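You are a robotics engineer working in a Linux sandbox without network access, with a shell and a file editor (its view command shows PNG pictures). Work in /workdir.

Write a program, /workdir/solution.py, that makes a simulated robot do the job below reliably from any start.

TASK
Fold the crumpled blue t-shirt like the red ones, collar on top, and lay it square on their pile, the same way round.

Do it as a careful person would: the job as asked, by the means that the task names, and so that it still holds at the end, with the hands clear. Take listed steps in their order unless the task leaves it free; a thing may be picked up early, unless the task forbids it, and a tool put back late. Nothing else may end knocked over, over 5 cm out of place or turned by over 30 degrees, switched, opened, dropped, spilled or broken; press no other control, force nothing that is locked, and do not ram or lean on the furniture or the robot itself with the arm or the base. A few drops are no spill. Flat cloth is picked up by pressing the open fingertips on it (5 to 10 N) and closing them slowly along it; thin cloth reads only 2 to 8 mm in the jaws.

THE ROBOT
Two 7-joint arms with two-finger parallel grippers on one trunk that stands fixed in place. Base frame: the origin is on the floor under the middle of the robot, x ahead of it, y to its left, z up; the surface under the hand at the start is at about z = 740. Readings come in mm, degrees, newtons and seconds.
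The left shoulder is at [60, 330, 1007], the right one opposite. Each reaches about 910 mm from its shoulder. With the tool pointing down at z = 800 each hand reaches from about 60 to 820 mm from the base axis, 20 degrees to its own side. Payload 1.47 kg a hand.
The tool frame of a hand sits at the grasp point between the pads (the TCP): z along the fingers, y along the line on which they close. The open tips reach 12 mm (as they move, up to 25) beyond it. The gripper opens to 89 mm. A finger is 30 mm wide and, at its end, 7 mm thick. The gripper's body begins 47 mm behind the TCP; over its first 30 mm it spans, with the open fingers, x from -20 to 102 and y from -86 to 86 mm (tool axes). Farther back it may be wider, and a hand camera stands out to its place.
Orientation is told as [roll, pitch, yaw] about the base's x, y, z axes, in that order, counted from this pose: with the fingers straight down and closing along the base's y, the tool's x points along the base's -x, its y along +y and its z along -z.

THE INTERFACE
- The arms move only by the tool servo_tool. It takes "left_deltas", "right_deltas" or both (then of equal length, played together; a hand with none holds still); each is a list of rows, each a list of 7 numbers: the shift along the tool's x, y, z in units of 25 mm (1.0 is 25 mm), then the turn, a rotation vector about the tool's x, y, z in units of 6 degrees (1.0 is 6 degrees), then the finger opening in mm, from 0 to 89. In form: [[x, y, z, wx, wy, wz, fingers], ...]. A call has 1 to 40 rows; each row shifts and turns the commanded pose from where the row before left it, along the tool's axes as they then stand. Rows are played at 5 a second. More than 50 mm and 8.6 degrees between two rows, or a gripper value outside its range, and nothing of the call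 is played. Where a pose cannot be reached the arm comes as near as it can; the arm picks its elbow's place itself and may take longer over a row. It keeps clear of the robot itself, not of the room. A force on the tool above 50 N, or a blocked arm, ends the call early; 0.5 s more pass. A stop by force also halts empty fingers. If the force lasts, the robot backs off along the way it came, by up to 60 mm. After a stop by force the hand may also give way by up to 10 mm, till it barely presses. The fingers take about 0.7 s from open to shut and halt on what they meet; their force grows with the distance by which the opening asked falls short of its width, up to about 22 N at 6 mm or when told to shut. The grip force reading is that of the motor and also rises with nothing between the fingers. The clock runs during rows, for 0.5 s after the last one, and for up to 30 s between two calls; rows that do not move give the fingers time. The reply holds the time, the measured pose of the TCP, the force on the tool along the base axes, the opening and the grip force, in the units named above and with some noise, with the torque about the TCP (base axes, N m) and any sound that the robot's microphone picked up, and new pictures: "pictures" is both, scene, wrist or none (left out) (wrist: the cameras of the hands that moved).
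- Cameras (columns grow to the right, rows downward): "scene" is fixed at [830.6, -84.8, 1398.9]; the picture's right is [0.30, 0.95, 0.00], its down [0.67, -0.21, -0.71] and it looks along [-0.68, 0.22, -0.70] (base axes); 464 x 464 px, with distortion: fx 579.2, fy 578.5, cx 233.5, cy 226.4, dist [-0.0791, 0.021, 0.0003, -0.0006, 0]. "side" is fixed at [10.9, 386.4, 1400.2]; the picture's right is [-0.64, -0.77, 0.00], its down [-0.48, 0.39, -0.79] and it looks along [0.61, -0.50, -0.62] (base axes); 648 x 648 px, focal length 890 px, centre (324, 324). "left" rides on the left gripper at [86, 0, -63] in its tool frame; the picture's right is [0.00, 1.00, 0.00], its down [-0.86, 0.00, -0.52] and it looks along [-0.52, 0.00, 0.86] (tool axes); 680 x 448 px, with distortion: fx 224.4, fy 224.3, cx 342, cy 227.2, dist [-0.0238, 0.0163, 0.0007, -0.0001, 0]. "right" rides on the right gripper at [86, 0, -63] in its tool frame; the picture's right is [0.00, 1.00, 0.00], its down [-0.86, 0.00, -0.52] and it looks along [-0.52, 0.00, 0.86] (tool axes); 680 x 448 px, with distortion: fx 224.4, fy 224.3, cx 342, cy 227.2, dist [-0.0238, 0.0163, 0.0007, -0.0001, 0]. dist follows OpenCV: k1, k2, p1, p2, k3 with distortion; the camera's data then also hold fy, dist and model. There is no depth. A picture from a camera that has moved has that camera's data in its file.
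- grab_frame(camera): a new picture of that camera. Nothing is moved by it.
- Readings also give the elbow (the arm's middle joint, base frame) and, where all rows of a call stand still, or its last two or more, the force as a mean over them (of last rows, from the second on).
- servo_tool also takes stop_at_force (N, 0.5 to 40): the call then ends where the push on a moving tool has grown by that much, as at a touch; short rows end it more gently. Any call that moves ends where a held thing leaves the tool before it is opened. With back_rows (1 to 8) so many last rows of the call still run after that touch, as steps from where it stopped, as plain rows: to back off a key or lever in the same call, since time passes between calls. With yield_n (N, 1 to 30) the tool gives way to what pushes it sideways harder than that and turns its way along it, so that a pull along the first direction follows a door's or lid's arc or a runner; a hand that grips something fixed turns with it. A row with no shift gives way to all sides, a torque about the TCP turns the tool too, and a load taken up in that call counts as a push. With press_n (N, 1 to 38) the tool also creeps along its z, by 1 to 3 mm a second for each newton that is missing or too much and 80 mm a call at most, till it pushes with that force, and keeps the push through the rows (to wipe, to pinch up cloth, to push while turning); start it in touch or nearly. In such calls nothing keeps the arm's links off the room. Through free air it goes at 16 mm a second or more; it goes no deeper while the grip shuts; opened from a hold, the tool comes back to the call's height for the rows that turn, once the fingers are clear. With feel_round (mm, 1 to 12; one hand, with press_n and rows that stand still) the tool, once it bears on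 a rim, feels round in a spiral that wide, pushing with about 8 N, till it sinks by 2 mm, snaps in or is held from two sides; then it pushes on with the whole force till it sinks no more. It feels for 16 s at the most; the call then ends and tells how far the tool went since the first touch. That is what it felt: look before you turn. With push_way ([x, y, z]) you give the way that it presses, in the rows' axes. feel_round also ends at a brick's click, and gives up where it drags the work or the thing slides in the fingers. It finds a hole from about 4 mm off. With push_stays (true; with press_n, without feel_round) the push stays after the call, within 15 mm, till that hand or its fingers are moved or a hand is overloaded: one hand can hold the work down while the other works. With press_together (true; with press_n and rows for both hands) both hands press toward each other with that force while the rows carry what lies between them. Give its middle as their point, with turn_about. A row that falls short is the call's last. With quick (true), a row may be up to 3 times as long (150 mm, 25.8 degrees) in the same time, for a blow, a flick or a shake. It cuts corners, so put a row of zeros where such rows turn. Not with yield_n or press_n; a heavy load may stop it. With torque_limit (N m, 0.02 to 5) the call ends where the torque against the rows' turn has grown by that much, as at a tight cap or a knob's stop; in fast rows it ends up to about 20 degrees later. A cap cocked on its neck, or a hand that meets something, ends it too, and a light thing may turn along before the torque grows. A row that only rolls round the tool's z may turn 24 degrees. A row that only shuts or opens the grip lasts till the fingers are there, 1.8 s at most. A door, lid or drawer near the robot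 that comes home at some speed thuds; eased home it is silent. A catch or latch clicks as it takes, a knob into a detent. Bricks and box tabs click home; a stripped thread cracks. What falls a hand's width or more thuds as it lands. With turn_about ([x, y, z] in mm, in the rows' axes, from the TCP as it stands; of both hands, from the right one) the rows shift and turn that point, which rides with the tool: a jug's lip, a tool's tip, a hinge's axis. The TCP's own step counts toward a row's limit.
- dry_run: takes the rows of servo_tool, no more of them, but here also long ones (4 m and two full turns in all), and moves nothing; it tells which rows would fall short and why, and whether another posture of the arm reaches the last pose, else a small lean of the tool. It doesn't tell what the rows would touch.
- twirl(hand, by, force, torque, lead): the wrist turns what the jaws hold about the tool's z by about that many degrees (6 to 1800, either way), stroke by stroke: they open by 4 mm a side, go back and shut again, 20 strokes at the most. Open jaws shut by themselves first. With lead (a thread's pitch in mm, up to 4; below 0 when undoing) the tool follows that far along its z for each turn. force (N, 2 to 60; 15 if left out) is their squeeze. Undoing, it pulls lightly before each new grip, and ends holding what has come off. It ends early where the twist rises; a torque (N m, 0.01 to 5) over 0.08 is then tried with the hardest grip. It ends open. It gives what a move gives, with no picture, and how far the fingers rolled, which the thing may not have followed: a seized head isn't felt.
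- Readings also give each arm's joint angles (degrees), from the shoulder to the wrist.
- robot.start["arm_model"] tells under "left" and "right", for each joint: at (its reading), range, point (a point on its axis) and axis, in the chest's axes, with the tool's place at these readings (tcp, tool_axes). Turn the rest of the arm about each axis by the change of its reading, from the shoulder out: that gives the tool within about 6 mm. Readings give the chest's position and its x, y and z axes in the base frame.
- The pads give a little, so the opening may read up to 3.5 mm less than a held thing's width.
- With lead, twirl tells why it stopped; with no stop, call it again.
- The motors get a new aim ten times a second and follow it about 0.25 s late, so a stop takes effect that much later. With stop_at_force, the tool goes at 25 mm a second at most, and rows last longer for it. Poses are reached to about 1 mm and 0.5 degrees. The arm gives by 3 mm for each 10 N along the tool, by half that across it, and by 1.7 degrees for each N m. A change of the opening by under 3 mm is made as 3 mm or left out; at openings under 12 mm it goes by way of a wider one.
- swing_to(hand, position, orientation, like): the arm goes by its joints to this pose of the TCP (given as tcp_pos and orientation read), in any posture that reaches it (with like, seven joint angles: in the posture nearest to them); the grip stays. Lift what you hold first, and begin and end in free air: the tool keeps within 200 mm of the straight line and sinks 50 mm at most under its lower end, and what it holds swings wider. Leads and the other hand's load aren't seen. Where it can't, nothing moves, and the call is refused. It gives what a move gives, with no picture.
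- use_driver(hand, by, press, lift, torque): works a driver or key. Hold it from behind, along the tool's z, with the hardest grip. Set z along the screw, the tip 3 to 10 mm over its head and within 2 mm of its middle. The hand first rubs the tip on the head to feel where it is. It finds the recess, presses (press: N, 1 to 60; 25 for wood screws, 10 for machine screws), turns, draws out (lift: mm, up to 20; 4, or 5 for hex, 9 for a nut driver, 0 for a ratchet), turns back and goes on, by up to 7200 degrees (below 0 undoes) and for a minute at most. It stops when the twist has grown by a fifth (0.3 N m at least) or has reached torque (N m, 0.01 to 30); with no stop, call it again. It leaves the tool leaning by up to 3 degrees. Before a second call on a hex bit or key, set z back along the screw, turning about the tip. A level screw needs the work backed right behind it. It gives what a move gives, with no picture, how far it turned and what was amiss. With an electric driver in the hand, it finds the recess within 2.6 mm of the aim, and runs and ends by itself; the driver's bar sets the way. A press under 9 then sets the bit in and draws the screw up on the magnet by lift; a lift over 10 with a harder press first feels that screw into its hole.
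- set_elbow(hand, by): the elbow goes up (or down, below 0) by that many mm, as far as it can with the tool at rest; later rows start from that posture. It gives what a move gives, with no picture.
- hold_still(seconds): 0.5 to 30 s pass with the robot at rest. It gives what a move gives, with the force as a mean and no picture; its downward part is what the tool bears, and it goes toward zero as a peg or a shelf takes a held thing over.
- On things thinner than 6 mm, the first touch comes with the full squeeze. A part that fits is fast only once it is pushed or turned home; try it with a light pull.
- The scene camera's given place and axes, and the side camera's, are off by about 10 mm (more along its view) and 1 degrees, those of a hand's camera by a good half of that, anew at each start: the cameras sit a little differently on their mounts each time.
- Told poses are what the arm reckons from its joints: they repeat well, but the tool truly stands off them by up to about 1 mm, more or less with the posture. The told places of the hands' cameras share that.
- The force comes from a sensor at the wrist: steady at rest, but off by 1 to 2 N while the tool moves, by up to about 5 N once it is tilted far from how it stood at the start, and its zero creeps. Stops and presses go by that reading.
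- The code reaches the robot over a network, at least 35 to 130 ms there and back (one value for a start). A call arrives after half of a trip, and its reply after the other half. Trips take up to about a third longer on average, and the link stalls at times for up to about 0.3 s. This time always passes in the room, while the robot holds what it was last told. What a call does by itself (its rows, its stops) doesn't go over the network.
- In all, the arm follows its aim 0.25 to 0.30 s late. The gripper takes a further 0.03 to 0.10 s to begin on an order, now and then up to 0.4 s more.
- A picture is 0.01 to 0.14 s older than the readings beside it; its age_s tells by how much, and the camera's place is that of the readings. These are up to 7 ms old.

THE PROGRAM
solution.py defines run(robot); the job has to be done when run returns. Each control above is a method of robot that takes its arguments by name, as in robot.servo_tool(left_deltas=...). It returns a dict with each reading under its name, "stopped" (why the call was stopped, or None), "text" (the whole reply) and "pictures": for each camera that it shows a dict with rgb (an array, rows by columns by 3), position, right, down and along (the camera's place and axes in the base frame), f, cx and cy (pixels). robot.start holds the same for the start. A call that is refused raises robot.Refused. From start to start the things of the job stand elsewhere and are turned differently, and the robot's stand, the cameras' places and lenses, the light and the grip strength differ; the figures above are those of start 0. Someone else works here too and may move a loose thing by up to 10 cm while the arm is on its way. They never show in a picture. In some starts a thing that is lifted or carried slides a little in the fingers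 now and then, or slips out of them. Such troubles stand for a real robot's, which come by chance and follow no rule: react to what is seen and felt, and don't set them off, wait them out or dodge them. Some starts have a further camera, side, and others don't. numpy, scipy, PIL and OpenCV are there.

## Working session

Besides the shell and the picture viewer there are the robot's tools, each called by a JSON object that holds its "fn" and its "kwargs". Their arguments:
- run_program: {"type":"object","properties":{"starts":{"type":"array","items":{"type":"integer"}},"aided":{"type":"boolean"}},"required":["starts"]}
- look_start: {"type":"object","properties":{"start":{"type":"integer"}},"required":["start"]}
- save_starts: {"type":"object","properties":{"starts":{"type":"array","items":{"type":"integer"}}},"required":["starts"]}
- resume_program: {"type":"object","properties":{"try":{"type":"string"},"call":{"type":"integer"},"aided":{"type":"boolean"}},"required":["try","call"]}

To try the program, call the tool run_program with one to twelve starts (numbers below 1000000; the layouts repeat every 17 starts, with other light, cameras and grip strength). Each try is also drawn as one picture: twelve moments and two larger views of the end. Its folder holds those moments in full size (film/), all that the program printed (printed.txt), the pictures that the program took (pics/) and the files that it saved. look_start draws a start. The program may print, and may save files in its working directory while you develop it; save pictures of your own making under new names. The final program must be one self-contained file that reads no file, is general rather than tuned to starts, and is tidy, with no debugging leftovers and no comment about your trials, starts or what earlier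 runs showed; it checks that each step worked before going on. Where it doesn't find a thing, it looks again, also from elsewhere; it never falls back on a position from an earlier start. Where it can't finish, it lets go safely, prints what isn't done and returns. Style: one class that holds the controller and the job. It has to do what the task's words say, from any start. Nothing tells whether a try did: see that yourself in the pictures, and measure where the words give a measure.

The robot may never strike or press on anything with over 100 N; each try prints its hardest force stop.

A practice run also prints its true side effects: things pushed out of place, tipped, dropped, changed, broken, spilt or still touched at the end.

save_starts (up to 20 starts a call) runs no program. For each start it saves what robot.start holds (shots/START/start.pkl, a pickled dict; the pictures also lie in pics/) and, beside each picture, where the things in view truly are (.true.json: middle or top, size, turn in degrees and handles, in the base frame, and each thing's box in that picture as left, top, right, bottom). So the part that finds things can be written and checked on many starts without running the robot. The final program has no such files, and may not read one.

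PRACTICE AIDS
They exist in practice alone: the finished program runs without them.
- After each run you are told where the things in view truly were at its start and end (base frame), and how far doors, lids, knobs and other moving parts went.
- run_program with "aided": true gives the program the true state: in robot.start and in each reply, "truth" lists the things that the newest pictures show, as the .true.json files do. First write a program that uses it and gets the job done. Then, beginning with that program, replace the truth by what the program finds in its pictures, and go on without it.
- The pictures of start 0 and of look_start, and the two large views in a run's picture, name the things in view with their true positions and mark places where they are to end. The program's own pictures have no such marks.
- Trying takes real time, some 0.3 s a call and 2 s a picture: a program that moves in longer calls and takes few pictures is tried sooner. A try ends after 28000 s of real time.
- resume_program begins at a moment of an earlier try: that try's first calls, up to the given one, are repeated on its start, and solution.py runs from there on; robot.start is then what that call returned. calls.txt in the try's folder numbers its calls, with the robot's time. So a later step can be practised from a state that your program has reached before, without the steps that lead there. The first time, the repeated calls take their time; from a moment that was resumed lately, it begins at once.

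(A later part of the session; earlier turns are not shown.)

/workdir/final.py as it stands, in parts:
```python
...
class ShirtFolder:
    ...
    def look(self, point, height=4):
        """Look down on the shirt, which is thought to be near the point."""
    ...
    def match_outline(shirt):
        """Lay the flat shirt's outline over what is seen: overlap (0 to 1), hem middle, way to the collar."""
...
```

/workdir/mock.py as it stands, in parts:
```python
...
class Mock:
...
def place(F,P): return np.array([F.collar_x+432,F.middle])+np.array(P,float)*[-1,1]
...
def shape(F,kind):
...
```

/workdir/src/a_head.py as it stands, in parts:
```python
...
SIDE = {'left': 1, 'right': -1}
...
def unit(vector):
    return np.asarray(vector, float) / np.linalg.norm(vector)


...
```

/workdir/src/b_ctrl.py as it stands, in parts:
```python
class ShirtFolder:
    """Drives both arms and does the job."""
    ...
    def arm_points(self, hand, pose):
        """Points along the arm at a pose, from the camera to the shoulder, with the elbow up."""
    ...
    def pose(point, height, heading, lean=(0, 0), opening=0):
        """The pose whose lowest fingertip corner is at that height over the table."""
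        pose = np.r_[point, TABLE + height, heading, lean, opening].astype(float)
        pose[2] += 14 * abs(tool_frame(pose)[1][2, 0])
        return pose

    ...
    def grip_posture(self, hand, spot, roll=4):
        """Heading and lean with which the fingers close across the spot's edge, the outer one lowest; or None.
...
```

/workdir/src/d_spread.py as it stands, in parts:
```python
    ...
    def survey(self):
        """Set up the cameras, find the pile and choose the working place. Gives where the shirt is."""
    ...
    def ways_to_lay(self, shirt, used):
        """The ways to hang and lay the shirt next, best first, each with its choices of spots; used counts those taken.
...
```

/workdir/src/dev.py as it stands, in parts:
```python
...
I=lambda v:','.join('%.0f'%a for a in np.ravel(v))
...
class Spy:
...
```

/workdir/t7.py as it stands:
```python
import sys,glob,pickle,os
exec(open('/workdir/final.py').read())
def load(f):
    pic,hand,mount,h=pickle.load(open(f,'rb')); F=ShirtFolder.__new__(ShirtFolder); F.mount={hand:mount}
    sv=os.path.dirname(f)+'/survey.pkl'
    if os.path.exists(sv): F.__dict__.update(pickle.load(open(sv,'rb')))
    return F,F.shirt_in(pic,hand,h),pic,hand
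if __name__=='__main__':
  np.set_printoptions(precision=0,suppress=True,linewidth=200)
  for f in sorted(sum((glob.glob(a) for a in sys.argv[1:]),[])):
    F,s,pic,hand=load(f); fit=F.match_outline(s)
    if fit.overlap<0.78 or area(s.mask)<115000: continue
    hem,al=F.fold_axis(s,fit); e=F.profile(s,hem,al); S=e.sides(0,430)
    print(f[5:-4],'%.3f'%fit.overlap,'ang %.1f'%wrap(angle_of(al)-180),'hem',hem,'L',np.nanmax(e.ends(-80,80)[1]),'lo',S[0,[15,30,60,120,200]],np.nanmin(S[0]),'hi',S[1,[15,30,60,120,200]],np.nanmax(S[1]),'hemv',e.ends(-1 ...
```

```bash
cd /workdir && cat src/e_fold.py src/dev.py mk.sh v1.py ed.py
```

```text
    # ------------------------------------------------------------------ folding

    def arc(self, hand, start, end, shares, height, lean, dodge=(0, 0)):
        """Poses on the low arc along which a gripped edge is turned over, ending at that height."""
        top = 0.35 * np.linalg.norm(end - start)
        return [self.reaching(hand, start + share * (end - start), top * (4 * share * (1 - share)) ** 0.9 + height * share ** 0.5,
                              self.aim[hand][3], lean + share * np.array(dodge)) for share in shares]

    def stroke_off(self, hand, onward, length):
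        """Poses with which the fingers open and stroke the gripped edge flat."""
        return [self.shifted(hand, np.r_[on * onward, up], 30)
                for on, up in ((8, 0), (14, 0), (length - 15, 1), (length, 10), (length, 70))]

    @staticmethod
    def slip_off(pose):
        """Poses with which the leaning fingers open and draw back along themselves."""
        back = -tool_frame(pose)[1][:, 2]
        return [np.r_[pose[:3] + off * back + [0, 0, up], pose[3:6], 26] for off, up in ((2, 4), (6, 6), (35, 6), (60, 25))]

    def fold_axis(self, shirt):
        """Middle of the flat shirt's hem and the way from there to the middle of its collar."""
        fit = self.match_outline(shirt)
        edges = self.profile(shirt, fit.hem, fit.along)
        waist = edges.at(140, np.median(edges.sides(100, 180).mean(0)))
        top = np.interp(np.abs(np.arange(-120, 121)), *np.array(HALF_OUTLINE[:2:-1]).T[::-1])
        offset = min(range(-35, 36), key=lambda u: np.std(edges.ends(u - 120, u + 120)[1] - top))
        along = unit(edges.at(LENGTH, offset) - waist)
        return waist + along * np.median(self.profile(shirt, waist - 140 * along, along).ends(-90, 90)[0] - 140), along

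    def side_spots(self, shirt, flat, hem, along, near, sleeve_first):
        """Spots on the parts of the near hand's side that still stick out, each with the end of its fold.

        The near hand takes the sleeve and the other one the hem; where that is too far, the near hand takes them in turn.
        The hem is folded a little narrower than the chest, which will cover it.
        """
        far, side = OTHER[near], -SIDE[near]
        out = side * left_of(along)
        (opposite, breadth), (_, whole) = (
            ndimage.maximum_filter1d((side * self.profile(each, hem, along).sides(0, 400))[::side] * [[-1], [1]], 25)
            for each in (shirt, flat))

        def spot_at(v, half, **posture):
            spot = self.spot(hem + v * along + breadth[v] * out, out, **posture)
            spot.end = hem + v * along + (2 * half + BEND + spot.depth - max(breadth[v], whole[v])) * out
            return spot

        spots, half = {}, self.pile.width / 2
        folded = np.median(opposite[310:380])
        chest, waist = (np.clip(2 * half + 10 - folded, half, half + 12), half + 2) if folded < half + 30 else (half, half - 3)
        if breadth[270:335].max() > half + 34:
            widest = ndimage.uniform_filter1d(breadth, 30)[270:335] - 0.15 * np.arange(65)
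            spots[near] = spot_at(270 + int(widest.argmax()), chest, tilt=16, ease=3)
        if breadth[20:100].max() > half + 16:
            corners = (spot_at(v, waist, swing=-30 * SIDE[far]) for v in range(22, 76, 6))
            corner = next((spot for spot in corners if self.grip_posture(far, spot)), None)
            if corner is not None:
                spots[far] = corner
            elif not (spots and sleeve_first):
                spots[near] = spot_at(ALONE, waist, ease=3)
        return spots

    def turn_in(self, spots, near, height):
        """Turn the spots over onto the shirt's back and slip the fingers out, one hand after the other."""
        if not self.pinch(spots):
            return
        first = OTHER[near] if OTHER[near] in spots else near
        ways = {}
        for hand, spot in spots.items():
            facing = way(self.aim[hand][3])
            lean = facing * (self.aim[hand][4:6] @ facing)
            dodge = -spot.out * max(0, ONWARD + lean @ spot.out) if hand == first else (-16, 26 * SIDE[hand])
            ways[hand] = self.arc(hand, spot.edge - spot.depth * spot.out, spot.end, (0.15, 0.5, 0.82, 1),
                                  height + 8 if hand != first else height if hand == near else 14, lean, dodge)
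        if not (self.carry(ways, GENTLE) and self.go({first: self.slip_off(self.aim[first])}, **STEADY)) or len(spots) == 1:
            return
        aside = self.parked(first) + [0, 50 * SIDE[first], 0, 0, 0, 0, 0]
        self.go({first: [self.shifted(first, [0, 200 * SIDE[first], 110]), aside]}, **FAST)
        laid = self.reaching(near, spots[near].end, height, self.aim[near][3], -ONWARD * spots[near].out - (16, 0))
        if self.carry({near: [laid]}):
            self.go({near: self.slip_off(laid)}, **GENTLE)

    def strip_frame(self, shirt, hem, along):
        """The frame set anew on the middle line and the end of the folded shirt."""
        edges = self.profile(shirt, hem, along)
        first = int(np.median(edges.ends(-55, 55)[0]))
        middles = edges.sides(first + 20, max(edges.ends(-80, 80)[1].max() - 45, first + 60)).mean(0)
        slope, offset = np.polyfit(first + 20 + np.arange(len(middles)), middles, 1)
        return edges.at(first, offset + slope * first), unit(along + slope * left_of(along))

    def fold_sides(self, flat):
        """Fold both sides over the back. Gives the shirt as it then lies and its frame; None if that went wrong."""
        shirt, (hem, along) = flat, self.fold_axis(flat)
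        for near, height in zip(('right', 'left')[::self.free_side], (15, 22)):
            for turn in range(4):
                spots = self.side_spots(shirt, flat, hem, along, near, turn % 2 == 1)
                if not spots:
                    break
                self.turn_in(spots, near, height)
                self.put_down()
                shirt = self.look(hem + along * LENGTH / 2, 6)
                if self.lies_ready(shirt, self.slack):
                    flat, (hem, along) = shirt, self.fold_axis(shirt)
        lopsided = abs(np.median(self.profile(shirt, hem, along).sides(300, 380).mean(0)))
        hem, along = self.strip_frame(shirt, hem, along)
        edges = self.profile(shirt, hem, along)
        widths = np.diff(edges.sides(30, 380), axis=0) - self.pile.width
        faults = [widths.max() - 32, -8 - widths.max(), -45 - widths.min(), lopsided - 20,
                  abs(edges.ends(-80, 80)[1].max() - LENGTH) - 30]
        return (shirt, hem, along) if max(faults) < self.slack else None

    def hem_end(self, hem, along):
        """Middle of the strip's hem end, which is near hem, from the hands' newest pictures of their own sides."""
        v, u = np.arange(-50.0, 130, 2), np.arange(0.0, 140, 2)
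        shift = np.zeros(2)
        for hand, side in SIDE.items():
            out = -side * left_of(along)
            blue = self.colours(self.now['pictures'][hand], hand, hem + v[:, None] * along + u[:, None, None] * out, 6).blue
            first = int(np.median(blue[:25].argmax(1)))
            if not 0 < first < 55:
                return hem
            shift += (v[first] * along + np.percentile((blue * u[:, None]).max(0)[first + 5:first + 35], 75) * out) / 2
        return hem + shift

    def fold_in_half(self, shirt, hem, along):
        """Draw the shirt within easy reach and bring its shoulders over to the hem, so that the collar lies on top.

        The shoulders are kept low, so that the sleeves stay in. Gives the middle of the
        fold and the way from there to the collar; None if that went wrong.
        """
        for _ in range(3):
            edges = self.profile(shirt, hem, along)
            length = edges.ends(-80, 80)[1].max()
            corners = np.median(edges.sides(length - 70, length - 45), 1) + [INSET, -INSET]
            spots = {hand: self.spot(edges.at(edges.ends(u - 12, u + 12)[1].max(), u), along, depth=DEPTH,
                                     heading=90 * SIDE[hand], tilt=-4, ease=4) for hand, u in zip(SIDE, corners)}
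            if np.diff(corners)[0] > 120 and self.pinch(spots, DEPTH + 17):
                break
            self.let_go()
            shirt = self.look(hem + along * LENGTH / 2, 8)
            hem, along = self.strip_frame(shirt, hem, along)
        else:
            return None
        grips = {hand: np.array([along, left_of(along)]) @ (spot.edge - spot.depth * along - hem) for hand, spot in spots.items()}
        overlap = 2 * self.pile.length + 56 - length
        draw = max(0, hem[0] - 640)

        def ways(stations):
            return {hand: [self.reaching(hand, hem + (v + share * (length - overlap - 8 - 2 * v)) * along + u * left_of(along),
                                         height, self.aim[hand][3], (0, 8 * SIDE[hand])) for share, height in stations]
                    for hand, (v, u) in grips.items()}

        lifted = ways([(0, 16)])
        hem = hem + draw * along
        over = ways([(0, 16), (0.1, 45), (0.25, ARC), (0.72, ARC)])
        if not self.carry({hand: lifted[hand] + over[hand] for hand in SIDE}, GENTLE, pictures='wrist'):
            return None
        fold = hem + (length - overlap) / 2 * along
        hem = self.hem_end(hem, along)
        along = unit(fold - hem)
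        if not self.carry(ways([(0.88, 52), (1, 17)]), GENTLE):
            return None
        self.go({hand: self.stroke_off(hand, -along, 60) for hand in SIDE}, **GENTLE)
        return hem + (length - overlap) / 2 * along, -along

    def package(self, shirt, along):
        """The rectangle round the folded shirt, whose collar points about that way, and by how much it fails to be neat."""
        middle, size, turn = cv2.minAreaRect(GRID[shirt.mask].astype(np.float32))
        along = way(angle_of(along) + wrap(turn - angle_of(along), 90))
        length, width = size if abs(along @ way(turn)) > 0.7 else size[::-1]
        edges = self.profile(shirt, middle - length / 2 * along, along)
        sides, fold = np.abs(edges.sides(24, length - 45)), edges.ends(24 - width / 2, width / 2 - 24)[0]
        faults = [abs(length - self.pile.length - 14) - 22, abs(width - self.pile.width - 12) - 22,
                  width / 2 - np.median(sides, 1).min() - 16, width / 2 - sides.min() - 24, np.median(fold) - 12, fold.max() - 24,
                  abs((shirt.mark - middle) @ left_of(along)) - 28 if shirt.face_up else np.inf]
        return SimpleNamespace(middle=np.array(middle), along=along, length=length, width=width, fault=max(faults))

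    def open_up(self, shirt, along):
        """Hang the folded shirt from its collar, so that it falls open lengthwise, and trail it out again."""
        hand = 'left' if shirt.centre[1] > 0 else 'right'
        if self.pinch({hand: self.spot(self.extreme(shirt, along), along, depth=20, ease=3)}):
            self.trail(hand)

    # ------------------------------------------------------------------ laying it on the pile

    def push_pile(self, target, lean):
        """Slide the pile sideways over the table with both fingertips of the nearer hand, leaning back from it."""
        hand = 'left' if self.free_side < 0 else 'right'
        ahead = np.array([0, np.sign(target[1] - self.pile.centre[1])])
        behind = -(self.pile.width / 2 + 21) * ahead

        def at(point, height):
            return self.reaching(hand, point + behind, height, angle_of(-ahead), -lean * ahead, 89)

        self.unwind()
        start = self.pile.centre - 25 * ahead
        if self.go({hand: [self.clear_of_table(hand, 200), at(start, 200), at(start, 110)]}, **FAST):
            self.go({hand: [at(start, 10), at(start, -6)]}, step=20, turn=8, stop_at_force=8)
            if self.aim[hand][2] < TABLE + 10 and self.go({hand: [at(target, -6)]}, step=20, turn=8):
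                self.pile.mark.centre = self.pile.mark.centre + target - self.pile.centre
                self.pile.centre = target
        self.go({hand: [self.shifted(hand, np.r_[-20 * ahead, up]) for up in (0, 130)]}, **STEADY)

    def carry_to_pile(self, shirt, package):
        """Carry the folded shirt by its sides near the collar, which keeps the loose ends shut. True if it got there."""
        for _ in range(3):
            along, length = package.along, package.length
            fold, hang = package.middle - length / 2 * along, length - PK[0]
            edges = self.profile(shirt, fold, along)
            spots = {hand: self.spot(edges.at(hang, side * (side * edges.sides(hang - 12, hang + 12)).max()),
                                     side * left_of(along), depth=PK[1], thick=PK[2], heading=0, ease=PK[3])
                     for hand, side in SIDE.items()}
            if self.pinch(spots, width=PK[4]):
                break
            self.let_go()
            shirt = self.look(shirt.centre, 14)
            package = self.package(shirt, along)
        else:
            return False
        grips = {hand: (spot.edge - spot.depth * spot.out - fold) @ left_of(along) + 4 * SIDE[hand]
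                 for hand, spot in spots.items()}

        def ways(origin, turn, stations, tilt=8):
            return {hand: [self.reaching(hand, origin + v * way(turn) + grips[hand] * left_of(way(turn)), height, turn,
                                         30 * side * left_of(way(turn)) - tilt * way(turn))
                           for v, height in stations] for hand, side in SIDE.items()}

        def target():
            return self.pile.centre + (3 - length / 2) * way(self.pile.angle), self.pile.angle

        if not (self.carry(ways(fold, angle_of(along), [(hang - 10, 60), (hang - 70, 170), (30, 270)]), GENTLE)
                and self.carry(ways(*target(), [(max(-65, 250 - target()[0][0]), 270)], 14), pictures='wrist')):
            return False
        for hand in SIDE:
            self.follow_pile(self.now['pictures'][hand], hand, 14)
        if not self.carry(ways(*target(), [(-8, hang + 55), (hang / 2, hang / 2 + 52), (hang, 58)]), GENTLE):
            return False
        aside = np.r_[left_of(way(self.pile.angle)), 0]
        return self.go({hand: [self.shifted(hand, side * out * aside + [0, 0, up], 24)
                               for out, up in ((2, 0), (4, 0), (35, 6), (55, 60))] for hand, side in SIDE.items()}, **GENTLE)

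    def lies_on_pile(self, before, slack=0):
        """Whether the shirt lies square on the pile, as neat as before, with hardly any red showing round it."""
        picture, hand = self.picture_of(self.pile.centre)
        shirt = self.shirt_in(picture, hand, 58)
        if shirt is None:
            return False
        along = way(self.pile.angle)
        now = self.package(shirt, along)
        beyond = np.abs((shirt.rim - self.pile.centre) @ np.array([along, left_of(along)]).T).max(0)
        bare = self.colours(picture, hand, GRID, 34).red & ~ndimage.maximum_filter(shirt.mask, 27)
        bare &= (self.off_pile(GRID) < 120) & (GRID[..., 0] > self.table_edge + 30)
        faults = [now.fault - max(before.fault, 0) - 5, now.length - before.length - 14,
                  *(beyond - [self.pile.length / 2 + 29, self.pile.width / 2 + 28])]
        return area(bare) < 800 and max(faults) < slack

    def lay_on_pile(self, fold, along, last):
        """Lay the folded shirt on the pile if it is neat, or open it again. True if it then lies well there.

        A pile that is too far for both hands is slid nearer and then back to its place.
        """
        shirt = self.look(fold + along * self.pile.length / 2, 14)
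        package = self.package(shirt, along)
        if not last and package.fault > self.slack:
            self.open_up(shirt, package.along)
            return False
        guesses = [(0, 0), (0, 120), (0, -120), (-120, 0)]
        self.find_pile([self.pile.centre + shift for shift in guesses])
        home = self.pile.centre
        too_far = np.linalg.norm(home - SHOULDER['left' if self.free_side > 0 else 'right'][:2]) > 925
        if too_far:
            self.push_pile(np.array([max(home[0] - 45, self.table_edge + 125), package.middle[1] - 255 * self.free_side]), 0)
            self.find_pile([self.pile.centre + shift for shift in guesses])
        done = self.carry_to_pile(shirt, package)
        self.put_down()
        done = done and self.lies_on_pile(package, self.slack)
        if too_far:
            self.push_pile(home, 18)
            if np.linalg.norm(self.pile.centre - home) > 30:
                raise RuntimeError('the pile could not be slid back to its place')
            done = done and self.lies_on_pile(package, 20)
        return done

    def run(self):
        try:
            point = self.survey()
            for attempt in range(ATTEMPTS):
                self.slack = 2.5 * attempt
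                strip = self.fold_sides(self.spread(point))
                folded = strip and self.fold_in_half(*strip)
                if folded and self.lay_on_pile(*folded, last=attempt == ATTEMPTS - 1):
                    return
                self.put_down()
                point = self.place()
            print('Not done: the shirt does not lie neatly folded on the pile')
        except (RuntimeError, self.robot.Refused) as reason:
            print('Not done:', reason)
            self.put_down()


PK = 78, 40, 15, 4, 64
BEND, ONWARD, ALONE, INSET, DEPTH, ARC = 10, 35, 110, 15, 38, 68


def run(robot):
    ShirtFolder(robot).run()

# ---- development wrapper
import os, time, pickle, traceback
np.set_printoptions(legacy='1.25', suppress=True, precision=1)
def log(*a):
    with open('log.txt','a') as f: print(*a,file=f)
I=lambda v:','.join('%.0f'%a for a in np.ravel(v))
def startno(): return int(os.getcwd().split('start')[-1].split('_')[0])
LIMIT=1e9
class Enough(Exception): pass
class Spy:
    film=True
    def __init__(s,r,n=0): s.r=r; s.start=r.start; s.Refused=r.Refused; s.n=n; s.t0=time.time(); s.last=s.moved=r.start
    def __getattr__(s,name):
        def f(**kw):
            if s.film and name=='servo_tool' and 'pictures' not in kw and not kw.get('quick') and (len(kw.get('left_deltas') or kw['right_deltas'])>3 and any(kw[k][-1][6]==0 for k in kw if 'deltas' in k)): kw['pictures']='both' if 'stop_at_force' in kw else 'wrist'
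            if s.moved['clock']>LIMIT: raise Enough()
            L=getattr(s.r,name)(**kw); s.n+=1; s.last=L
            if s.film and name=='servo_tool':
                for k,p in (L.get('pictures') or {}).items():
                    cv2.imwrite('c%03d_%s.jpg'%(s.n,k[:2]),p['rgb'][:,:,::-1]); pickle.dump({a:b for a,b in p.items() if a!='rgb'},open('c%03d_%s.cam'%(s.n,k[:2]),'wb'))
            if name=='servo_tool':
                log('%d t=%.1f re=%.0f n%d'%(s.n,L['clock'],time.time()-s.t0,len(kw.get('left_deltas') or kw['right_deltas'])),*['%s %s o%s F%s w%.1f|'%(h[0],I(L[h+'_tcp_pos']),I(L[h+'_orientation']),I(L[h+'_wrist_force']),L[h+'_gripper_width']) for h in SIDE if h+'_deltas' in kw],(L['stopped'] or '')[:40 if 'as was asked' in (L['stopped'] or '') else 400],*['!!'+l[:170] for l in L['text'].split(chr(10)) if 'short' in l or 'could not' in l or 'sound' in l or 'heard' in l])
            if name!='grab_frame': s.moved=L
            if name in('grab_frame','swing_to'): log('  J',name,s.n,I(s.moved['left_joint angles']),'|',I(s.moved['right_joint angles']))
            return L
        return f
def show(x):
    if isinstance(x,SimpleNamespace): return '('+' '.join(k+'='+show(v) for k,v in vars(x).items() if k not in('mask','rim','thick','swing','tilt','depth','heading','ease','mark'))+')'
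    if isinstance(x,dict): return ' '.join(str(k)[:1]+':'+show(v) for k,v in x.items()) if 'rgb' not in x else 'pic'
    if isinstance(x,(tuple,list)): return '['+' '.join(show(v) for v in x)+']'
    if isinstance(x,np.ndarray): return ','.join('%.3g'%a for a in x.ravel()[:8])
    if isinstance(x,(float,np.floating)): return '%.3g'%x
    return str(x)
def trace(name,args=False):
    g=getattr(ShirtFolder,name); static=isinstance(ShirtFolder.__dict__[name],staticmethod)
    def f(*a,**k):
        if args: log('>>',name,show(a[1:]) if name in('pinch','push_pile','trail') else show(a[2:]),show(k))
        r=g(*a,**k)
        if not args: log('  =',name,show(r))
        return r
    setattr(ShirtFolder,name,staticmethod(f) if static else f)
def snap(F,picture,hand,height,centre,tag=''):
    rgb=picture['rgb']; s=np.arange(300,-300,-1.0); P=np.stack(np.meshgrid(centre[0]+s,centre[1]+s,indexing='ij'),-1)
    px=project(remounted(picture,F.mount[hand]),np.concatenate([P,np.full((600,600,1),TABLE+height)],-1)).astype(np.float32)
    o=cv2.remap(rgb,px,None,cv2.INTER_CUBIC)[:,:,::-1].copy()
    for d in range(-3,4):
        x=round(centre[0]/100)*100+d*100; v=int(centre[0]+300-x); cv2.line(o,(0,v),(8,v),(0,0,255)); cv2.putText(o,'%d'%x,(9,v+4),0,0.45,(0,0,255))
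        y=round(centre[1]/100)*100+d*100; u=int(centre[1]+300-y); cv2.line(o,(u,600),(u,592),(0,0,255)); cv2.putText(o,'%d'%y,(u-12,590),0,0.45,(0,0,255))
    cv2.putText(o,'%s c%d %s'%(os.path.basename(os.getcwd()),F.robot.n,tag),(50,20),0,0.6,(0,255,255),2)
    cv2.imwrite('look_%03d.png'%F.robot.n,o)
_shirt_in=ShirtFolder.shirt_in
def shirt_in(F,picture,hand,height=4):
    r=_shirt_in(F,picture,hand,height)
    if r is not None and F.robot.n:
        snap(F,picture,hand,height,(r.rim.min(0)+r.rim.max(0))/2); log('  = shirt',F.robot.n,show(r),'area',area(r.mask))
        pickle.dump((dict(picture),hand,F.mount[hand],height),open('look_%03d.pkl'%F.robot.n,'wb'))
        for t in F.robot.last.get('truth') or []:
            if 'blue' in t['name']: log('   TRUTH',np.array(t['own_corners']+[t['neck']]).astype(int).tolist(),t['lies_open'],t['top_z'],np.array(t['corners']).astype(int).tolist())
    return r
ShirtFolder.shirt_in=shirt_in
for n_ in('match_outline','pile_in','print_in','edge_in','find_edge','lies_ready','fold_axis','strip_frame','package','next_lay','lies_on_pile','fold_in_half','hem_end'): trace(n_)
for n_ in('trail','fetch','pinch','lay_on_pile','lay_by_tips','lay_by_edge','open_up','lay_by_hem','push_pile','fold_sides'): trace(n_,True)
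def resumed(robot,n):
    """a folder at a later moment: survey results and camera mounts come from the earlier try"""
    F=ShirtFolder(Spy(robot,n)); F.__dict__.update(pickle.load(open('/workdir/v/survey_%d.pkl'%startno(),'rb')))
    for h in SIDE:
        w=robot.start[h+'_gripper_width']; F.aim[h][6]=0 if w<15 else min(89,w)
    return F
_survey=ShirtFolder.survey
def survey(F):
    r=_survey(F); d={k:v for k,v in vars(F).items() if k not in('robot','now','aim')}; log('survey',show({k[:1]:v for k,v in d.items()}))
    try: pickle.dump(d,open('survey.pkl','wb'))
    except Exception as e: log(e)
    return r
ShirtFolder.survey=survey
def truth_now(F,h,tag):
    L=F.robot.grab_frame(camera=h); cv2.imwrite('side_%s.png'%tag,L['pictures'][h]['rgb'][::-1,::-1,::-1])
    for t in L.get('truth') or []:
        if 'blue' in t['name']: log('   SIDE',tag,t['lies_open'],t['top_z'],t['corners'])
def side_view(F,tag):
    P=F.pile.centre+[0,215]
    F.go({'left':[F.reaching('left',P,200,90,(0,30),89),F.reaching('left',P,45,90,(0,30),89)]},**FAST) if False else None
    F.go({'right':[F.clear_of_table('right',220),F.reaching('right',F.pile.centre+[-40,-120],300,0,(0,0),89)],'left':[F.clear_of_table('left',220),F.reaching('left',P,150,90,(0,25),89),F.reaching('left',P,50,90,(0,25),89)]},**FAST)
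    truth_now(F,'left',tag)
def after(F): pass
def run(robot):
    try:
        F=ShirtFolder(Spy(robot)); F.run(); after(F)
    except Enough: log('ENOUGH')
    except Exception: log(traceback.format_exc())
#!/bin/bash
cd /workdir; cat src/[a-e]_*.py > final.py; cat final.py src/dev.py $1 > solution.py
LIMIT=300
def after(F):
    log('END',F.robot.moved['clock'])
def sub(f,a,b,n=1):
    s=open(f).read(); assert s.count(a)>=1,(f,a); s=s.replace(a,b) if n==0 else s.replace(a,b,n); open(f,'w').write(s)
def cut(f,a,b,new):
    s=open(f).read(); i=s.index(a); j=s.index(b,i) if b else len(s); open(f,'w').write(s[:i]+new+s[j:])
A,B,C,D,E='src/a_head.py','src/b_ctrl.py','src/c_see.py','src/d_spread.py','src/e_fold.py'
```

```bash
cd /workdir && cat mock.py && cat t12.py && ls && ls runs | tail -15
```

```text
import sys,pickle,os,shutil,types
shutil.rmtree('/tmp/mock_start0',ignore_errors=True); os.makedirs('/tmp/mock_start0'); os.chdir('/tmp/mock_start0')
exec(open('/workdir/solution.py').read())
sys.path.insert(0,'/workdir'); import lib
PILES=[(425,-295),(525,-344),(375,-345),(525,-725),(425,-395),(425,-245),(425,-345),(475,-394),(475,-245),(525,-145),(425,-295),(575,-394),(475,-394),(425,-245),(525,-444),(375,-295),(375,-395)]
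HEAP=[(519,114),(622,49),(490,-12),(608,-337),(516,24),(405,157),(509,73),(545,34),(571,84),(572,182),(544,131),(597,-15),(579,14),(513,89),(604,-123),(468,123),(457,-44)]
def body(s,h):
    p,R=s.p[h],s.R[h]; z=R[:,2]; w=p-247*z; d=SHOULDER[h]-w; j=w+76*unit(d-(d@z)*z); L=min(np.linalg.norm(j-SHOULDER[h]),648); e=unit(j-SHOULDER[h])
    a=(298**2-351**2+L*L)/(2*L); el=SHOULDER[h]+a*e+np.sqrt(max(298**2-a*a,0))*unit([0,0,1]-e[2]*e)
    seg=lambda a,b,r,n=12:np.c_[np.linspace(a,b,n),np.full(n,r)]
    g=20+s.g[h]/2
    return np.vstack([seg(p-100*z,w,45),seg(w,j,48,4),seg(j,el,48,20),seg(el,SHOULDER[h],60),seg(p+R@[0,-g,-62],p+R@[0,g,-62],22,6),seg(p+R@[0,0,-66],p+R@[85,0,-66],24,6),seg(p,p-60*z,15,3)])
def clear(s):
    a,b=body(s,'left'),body(s,'right'); D=np.linalg.norm(a[:,None,:3]-b[None,:,:3],axis=-1)-a[:,None,3]-b[None,:,3]
    N=['hand']*12+['off']*4+['fore']*20+['upper']*12+['body']*6+['cam']*6+['fing']*3; i,j=np.unravel_index(D.argmin(),D.shape)
    if os.environ.get('V') and D.min()<float(os.environ['V']): print(s.stage,'%.1f'%s.t,round(D.min()),N[i],N[j],*['%s %s lean %s'%(h[0],I(s.p[h]),I(np.degrees(np.arcsin(-s.R[h][:2,2])))) for h in SIDE])
    return D.min()
class Mock:
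    class Refused(Exception): pass
    def __init__(s,k):
        st=pickle.load(open(f'/workdir/shots/{k}/start.pkl','rb')); s.pile=np.array(PILES[k],float); s.t=0; s.start=st
        s.p={h:np.array(st[h+'_tcp_pos']) for h in SIDE}; s.R={h:lib.rpy(*st[h+'_orientation']) for h in SIDE}; s.g={h:89 for h in SIDE}
        s.psi={h:180*np.sign(SIDE[h]*st[h+'_joint angles'][6]) for h in SIDE}
        s.shape=np.array(HEAP[k])+np.array([(-45,125),(60,70),(112,-87),(-50,-85),(-110,0)]); s.lemon=None; s.notes=set(); s.cl={}; s.stage=''
    def pic(s,h):
        R=s.R[h]; p=dict(position=s.p[h]+R@CAMERA,right=R@[0,1,0],down=R@[-.857,0,-.515],along=R@[-.515,0,.857],f=224.,cx=340.,cy=224.)
        im=np.full((448,680,3),(190,110,60),np.uint8)
        def poly(P,z,c):
            P=np.array(P,float); Q=np.concatenate([np.linspace(a,b,60) for a,b in zip(P,np.roll(P,-1,0))]); d=np.c_[Q,np.full(len(Q),z)]-p['position']
            zz=np.maximum(d@p['along'],20); uv=np.c_[d@p['right']/zz*224+340,d@p['down']/zz*224+224]
            cv2.fillPoly(im,[np.round(uv*8).astype(np.int32)],c,shift=3)
        xe=s.pile[0]-200; poly([(xe,-1200),(xe,1200),(xe+800,1200),(xe+800,-1200)],740,(170,170,160))
        poly(s.pile+[(-107,-93),(-107,93),(107,93),(107,-93)],774,(150,50,30)); el=np.array([way(a)*[27,40] for a in range(0,360,20)])
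        poly(s.pile+[-58,0]+el,781,(220,180,20)); poly(s.shape,744+s.__dict__.get('z',0),(30,80,140))
        if s.lemon is not None: poly(s.lemon+el,744+s.z,(220,180,20))
        p['rgb']=im; return p
    def reply(s,cams=(),stopped=None):
        L=dict(clock=s.t,stopped=stopped,text='',pictures={h:s.pic(h) for h in cams})
        for h in SIDE:
            low=s.p[h][2]+24.5*s.R[h][2,2]<760
            L.update({h+'_tcp_pos':s.p[h].tolist(),h+'_orientation':lib.torpy(s.R[h]).tolist(),h+'_wrist_force':[0,-SIDE[h]*2*bool(stopped),6*low],h+'_gripper_width':max(s.g[h],4),h+'_joint angles':[0.]*6+[SIDE[h]*(s.psi[h]-angle_of(s.p[h]-SHOULDER[h]))]})
        return L
    def grab_frame(s,camera): return dict(pictures=s.reply([camera])['pictures'])
    def servo_tool(s,pictures=None,quick=False,stop_at_force=None,press_n=None,**kw):
        hs=[h for h in SIDE if h+'_deltas' in kw]; n=len(kw[hs[0]+'_deltas']); assert all(len(kw[h+'_deltas'])==n for h in hs) and n<=40
        stopped=None
        for i in range(n):
            for h in hs:
                r=np.array(kw[h+'_deltas'][i]); m=3 if quick else 1
                assert np.linalg.norm(r[:3])*25<=50*m and np.linalg.norm(r[3:6])*6<=8.6*m and 0<=r[6]<=89,(r,quick)
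                a=angle_of(s.R[h][:,0]); s.p[h]=s.p[h]+s.R[h]@r[:3]*25; s.R[h]=s.R[h]@Rotation.from_rotvec(r[3:6]*6,degrees=True).as_matrix(); s.g[h]=r[6]; s.psi[h]+=wrap(angle_of(s.R[h][:,0])-a)
                d=lib.wristd(h,s.p[h],s.R[h]); tw=s.psi[h]-angle_of(s.p[h]-SHOULDER[h])
                if d>646: s.notes.add(f'{s.stage}:{h} far{int(d//10*10)}')
                if abs(tw)>140 and s.t>4: s.notes.add(f'{s.stage}:{h} twist{int(tw//10*10)}')
                if s.R[h][2,2]>-.64: s.notes.add(f'{s.stage}:{h} lean>50')
            s.t+=.2
            c=clear(s); s.cl[s.stage]=min(s.cl.get(s.stage,999),round(c))
            if stop_at_force and len(hs)>1 and np.linalg.norm(s.p['left']-s.p['right'])>275: stopped='force'; break
        s.t+=.6; return s.reply(hs if pictures else (),stopped)
def hook(name,fn):
    g=getattr(ShirtFolder,name)
    def f(F,*a,**k):
        M.stage=name; r=g(F,*a,**k); fn(F); M.stage='after '+name; return r
    setattr(ShirtFolder,name,f)
def place(F,P): return np.array([F.collar_x+432,F.middle])+np.array(P,float)*[-1,1]
def h1(F):
    c=F.line()[0]; M.shape=np.array([c[0],c[1]-215])+np.array([(-130,-30),(175,25),(150,260),(-150,230)])
def h2(F): M.shape=place(F,OUTLINE)
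_to=ShirtFolder.turn_in
def to(F,spots,near,height):
    M.stage='turn_in'; _to(F,spots,near,height); M.stage='after turn_in'
    H=M.__dict__.setdefault('H',{h:[157,1] for h in SIDE})
    for sp in spots.values():
        if (F.collar_x+432-sp.edge[0])<200: H[near][0]=88
        else: H[near][1]=0
    def half(h,sg): return [(v,sg*u) for v,u in [(0,H[h][0]),(230,H[h][0])]+([(252,157),(252,195),(330,228),(392,145)] if H[h][1] else [(252,90),(412,92)])+[(432,49)]]
    M.shape=place(F,half('left',1)+[(424,0)]+half('right',-1)[::-1])
ShirtFolder.turn_in=to
_pp=ShirtFolder.push_pile
def pp(F,target,lean):
    M.stage='push'; _pp(F,target,lean); M.stage='after push'
    if lean: M.shape=M.shape+target-M.pile; M.lemon=M.lemon+target-M.pile
    M.pile=np.array(target)
ShirtFolder.push_pile=pp
def h4(F): M.shape=place(F,[(180,-90),(180,90),(-20,90),(-40,49),(-32,0),(-40,-49),(-20,-90)]); M.lemon=place(F,[125,0]); M.z=10; d=[F.collar_x+432-640,0]; M.shape-=d; M.lemon-=d
def h5(F): d=M.pile-(M.shape.min(0)+M.shape.max(0))/2; M.shape=M.shape+d; M.lemon=M.lemon+d; M.z=52
for n,f in(('lay_by_tips',h1),('lay_by_hem',h2),('fold_sides',lambda F:0),('fold_in_half',h4),('carry_to_pile',h5)): hook(n,f)
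ShirtFolder.calibrate=lambda *a:True
def shape(F,kind):
    flat=OUTLINE.copy(); M.lemon=None; M.z=0
    if kind=='strip': flat[:,1]=np.clip(flat[:,1],-92,92)
    if kind=='foldL': flat[:,1]=np.clip(flat[:,1],-999,105)
    if kind=='foldR': flat[:,1]=np.clip(flat[:,1],-105,999)
    if kind in('strip','foldL','foldR'): M.shape=place(F,flat); return
    if kind=='up': M.shape=place(F,flat); M.lemon=place(F,[259,0]); return
    if kind=='back': M.shape=place(F,[432,0]-flat*[1,-1]); return
    sg=1 if 'P' in kind else -1; near=-85 if 'half' in kind else -200
    if 'half' in kind: flat[:,1]=np.clip(flat[:,1],-92,999)
    T=lambda P:np.c_[F.collar_x+40-near+P[:,1],F.middle+sg*(185-P[:,0])]
    M.shape=T(flat)
    if 'up' in kind: M.lemon=T(np.array([[259.,0]]))[0]
if os.environ.get('K'):
  for kind in os.environ['K'].split():
    for k in map(int,sys.argv[1:]):
        M=Mock(k); F=ShirtFolder(Spy(M)); F.robot.film=False; F.survey(); shape(F,kind); sh=F.look(F.place()); M.stage=kind
        how,spots=F.next_lay(sh,Counter())
        if how is None: print(kind,k,None); continue
        ok=F.lay_by_hem(spots) if how=='hem' else F.lay_by_edge(spots)
        print(kind,k,how,ok,'%.2f'%F.match_outline(sh).overlap,[I(s.edge) for s in(spots['left'],spots['right'])],[n.split(':')[1] for n in sorted(M.notes)],min(M.cl.values()))
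  sys.exit()
for k in map(int,sys.argv[1:]):
    M=Mock(k); open('log.txt','w'); run(M); print(open('log.txt').read().partition('Traceback')[2],end=''); print(k,round(M.t),sorted(M.notes),{k:v for k,v in M.cl.items() if v<70})
from t7 import *
ims=[]
for f in sys.argv[1:]:
    F,s,pic,hand=load(f); F.slack=0; F.trailing=None; im=cv2.imread(f[:-3]+'png'); c=(s.rim.min(0)+s.rim.max(0))/2
    P=lambda p:(int(300-(p[1]-c[1])),int(300-(p[0]-c[0])))
    fit=F.match_outline(s); cv2.polylines(im,[np.array([P(fit.hem+v*fit.along+u*left_of(fit.along)) for v,u in OUTLINE])],True,(0,255,0),1)
    for how,sp in F.ways_to_lay(s,Counter()):
        if sp and all(F.grip_posture(a,b) for a,b in sp.items()):
            for h,x in sp.items(): cv2.line(im,P(x.edge-x.depth*x.out),P(x.edge+22*x.out),(0,0,255) if h=='left' else (0,255,255),4)
            cv2.putText(im,'%s %.2f'%(how,fit.overlap),(250,560),0,1,(0,0,255),2); break
    ims.append(cv2.resize(im,(390,390),interpolation=cv2.INTER_AREA))
while len(ims)%4: ims.append(ims[0]*0)
cv2.imwrite('v/m.png',np.vstack([np.hstack(ims[i:i+4]) for i in range(0,len(ims),4)]))
e.py
e1.py
e10.py
e11.py
e12.py
e2.py
e3.py
e4.py
e5.py
e6.py
e7.py
e8.py
e9.py
ed.py
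f.py
final.py
g.py
h.py
lib.py
m.py
mk.sh
mock.py
mont.py
o.py
old
orth.py
pics
runs
shots
solution.py
src
start0
t1.py
t10.py
t11.py
t12.py
t13.py
t14.py
t15.py
t16.py
t2.py
t3.py
t4.py
t5.py
t6.py
t7.py
t8.py
t9.py
v
v1.py
w.py
z.py
017_start422
017_start428
017_start434
018_start511
018_start512
018_start513
018_start514
018_start516
018_start517
018_start518
018_start519
018_start521
018_start524
018_start525
018_start526
```

```bash
cd /workdir && ./mk.sh v1.py && cat > t17.py <<'EOF'
import sys,os
src=open('/workdir/mock.py').read().split("if os.environ.get('K')")[0]
exec(src)
for kind in os.environ['K'].split():
    for k in map(int,sys.argv[1:]):
        M=Mock(k); F=ShirtFolder(Spy(M)); F.robot.film=False; F.survey(); shape(F,kind); sh=F.look(F.place()); M.stage=kind
        fit=F.match_outline(sh); print(kind,k,'along',I(100*fit.along),'up',sh.face_up,'%.2f'%fit.overlap)
        for how,choices in F.ways_to_lay(sh,Counter()):
            if how in('tips','ends'): break
            for spots in choices:
                P={h:F.grip_posture(h,s) for h,s in spots.items()}
                d=min(cdist(*(F.arm_points(h,F.pose(s.edge-36*s.out,z,*P[h])) for h,s in spots.items())).min() for z in(0,90)) if all(P.values()) else -1
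                print('   ',how,[I(spots[h].edge) for h in SIDE],'cross %.2f'%unit(spots['left'].edge-spots['right'].edge)[1],[(I([P[h][0]]),I(P[h][1])) if P[h] else None for h in SIDE],'%.0f'%d)
EOF
K="Pup Nup P N" python3 t17.py 0 9
```

```text
Pup 0 along -0,-100 up True 0.96
    shoulders ['660,-145', '410,-145'] cross -0.00 [('-0', '-24,-4'), ('180', '-0,-4')] 98
    hem ['691,261', '379,261'] cross -0.00 [('-45', '3,3'), ('45', '-3,3')] 79
    flank ['693,237', '763,-58'] cross 0.97 [('-90', '4,-0'), ('80', '-2,-32')] 235
    flank ['763,-58', '693,237'] cross -0.97 [('-70', '-9,35'), ('70', '-14,-50')] 73
Pup 9 along 0,-100 up True 0.97
    shoulders ['717,5', '467,8'] cross -0.01 [('0', '-8,-4'), ('180', '0,-4')] 92
    hem ['749,411', '437,411'] cross 0.00 [('-45', '3,3'), ('45', '-28,-23')] 119
    flank ['751,388', '820,93'] cross 0.97 [('90', '4,-4'), ('50', '-33,-45')] 313
    flank ['820,93', '751,388'] cross -0.97 [('-60', '-15,33'), None] -1
Nup 0 along -0,100 up True 0.96
    shoulders ['410,296', '660,296'] cross -0.00 [('0', '-0,4'), ('30', '-47,-23')] 104
    hem ['379,-107', '691,-107'] cross -0.00 [('-45', '-3,-3'), ('45', '3,-3')] 112
    flank ['763,212', '693,-83'] cross 0.97 [('-80', '1,16'), ('90', '4,0')] 213
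    flank ['693,-83', '763,212'] cross -0.97 [('-90', '4,32'), None] -1
Nup 9 along 0,100 up True 0.96
    shoulders ['467,446', '717,447'] cross -0.00 [('-0', '0,4'), None] -1
    hem ['437,43', '749,43'] cross 0.00 [('-45', '-3,-3'), ('45', '-11,-17')] 157
    flank ['820,363', '750,68'] cross 0.97 [('60', '-15,-33'), ('70', '-7,-31')] 186
    flank ['750,68', '820,363'] cross -0.97 [('-80', '-0,24'), None] -1
P 0 along -0,-100 up False 0.96
    shoulders ['410,-145', '660,-145'] cross 0.00 [('-180', '-0,-4'), ('-0', '-0,-4')] 93
    hem ['379,261', '691,261'] cross 0.00 [('45', '-3,3'), ('65', '-18,-49')] 227
    flank ['693,237', '763,-58'] cross 0.97 [('-90', '4,-0'), ('80', '-2,-32')] 235
    flank ['763,-58', '693,237'] cross -0.97 [('-70', '-9,35'), ('70', '-14,-50')] 73
P 9 along 0,-100 up False 0.97
    shoulders ['467,8', '717,5'] cross 0.01 [('-180', '0,-4'), ('0', '-8,-4')] 108
    hem ['437,411', '749,411'] cross -0.00 [('45', '-3,3'), None] -1
    flank ['751,388', '820,93'] cross 0.97 [('90', '4,-4'), ('50', '-33,-45')] 313
    flank ['820,93', '751,388'] cross -0.97 [('-60', '-15,33'), None] -1
N 0 along -0,100 up False 0.96
    shoulders ['660,296', '410,296'] cross 0.00 [('0', '-0,4'), ('130', '16,-13')] 103
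    hem ['691,-107', '379,-107'] cross 0.00 [('-85', '2,28'), ('-45', '-3,-3')] 232
    flank ['763,212', '693,-83'] cross 0.97 [('-80', '1,16'), ('90', '4,0')] 213
    flank ['693,-83', '763,212'] cross -0.97 [('-90', '4,32'), None] -1
N 9 along 0,100 up False 0.96
    shoulders ['717,447', '467,446'] cross 0.00 [('-0', '0,4'), None] -1
    hem ['749,43', '437,43'] cross -0.00 [('-85', '1,32'), ('-45', '-3,-3')] 204
    flank ['820,363', '750,68'] cross 0.97 [('60', '-15,-33'), ('70', '-7,-31')] 186
    flank ['750,68', '820,363'] cross -0.97 [('-80', '-0,24'), None] -1
```

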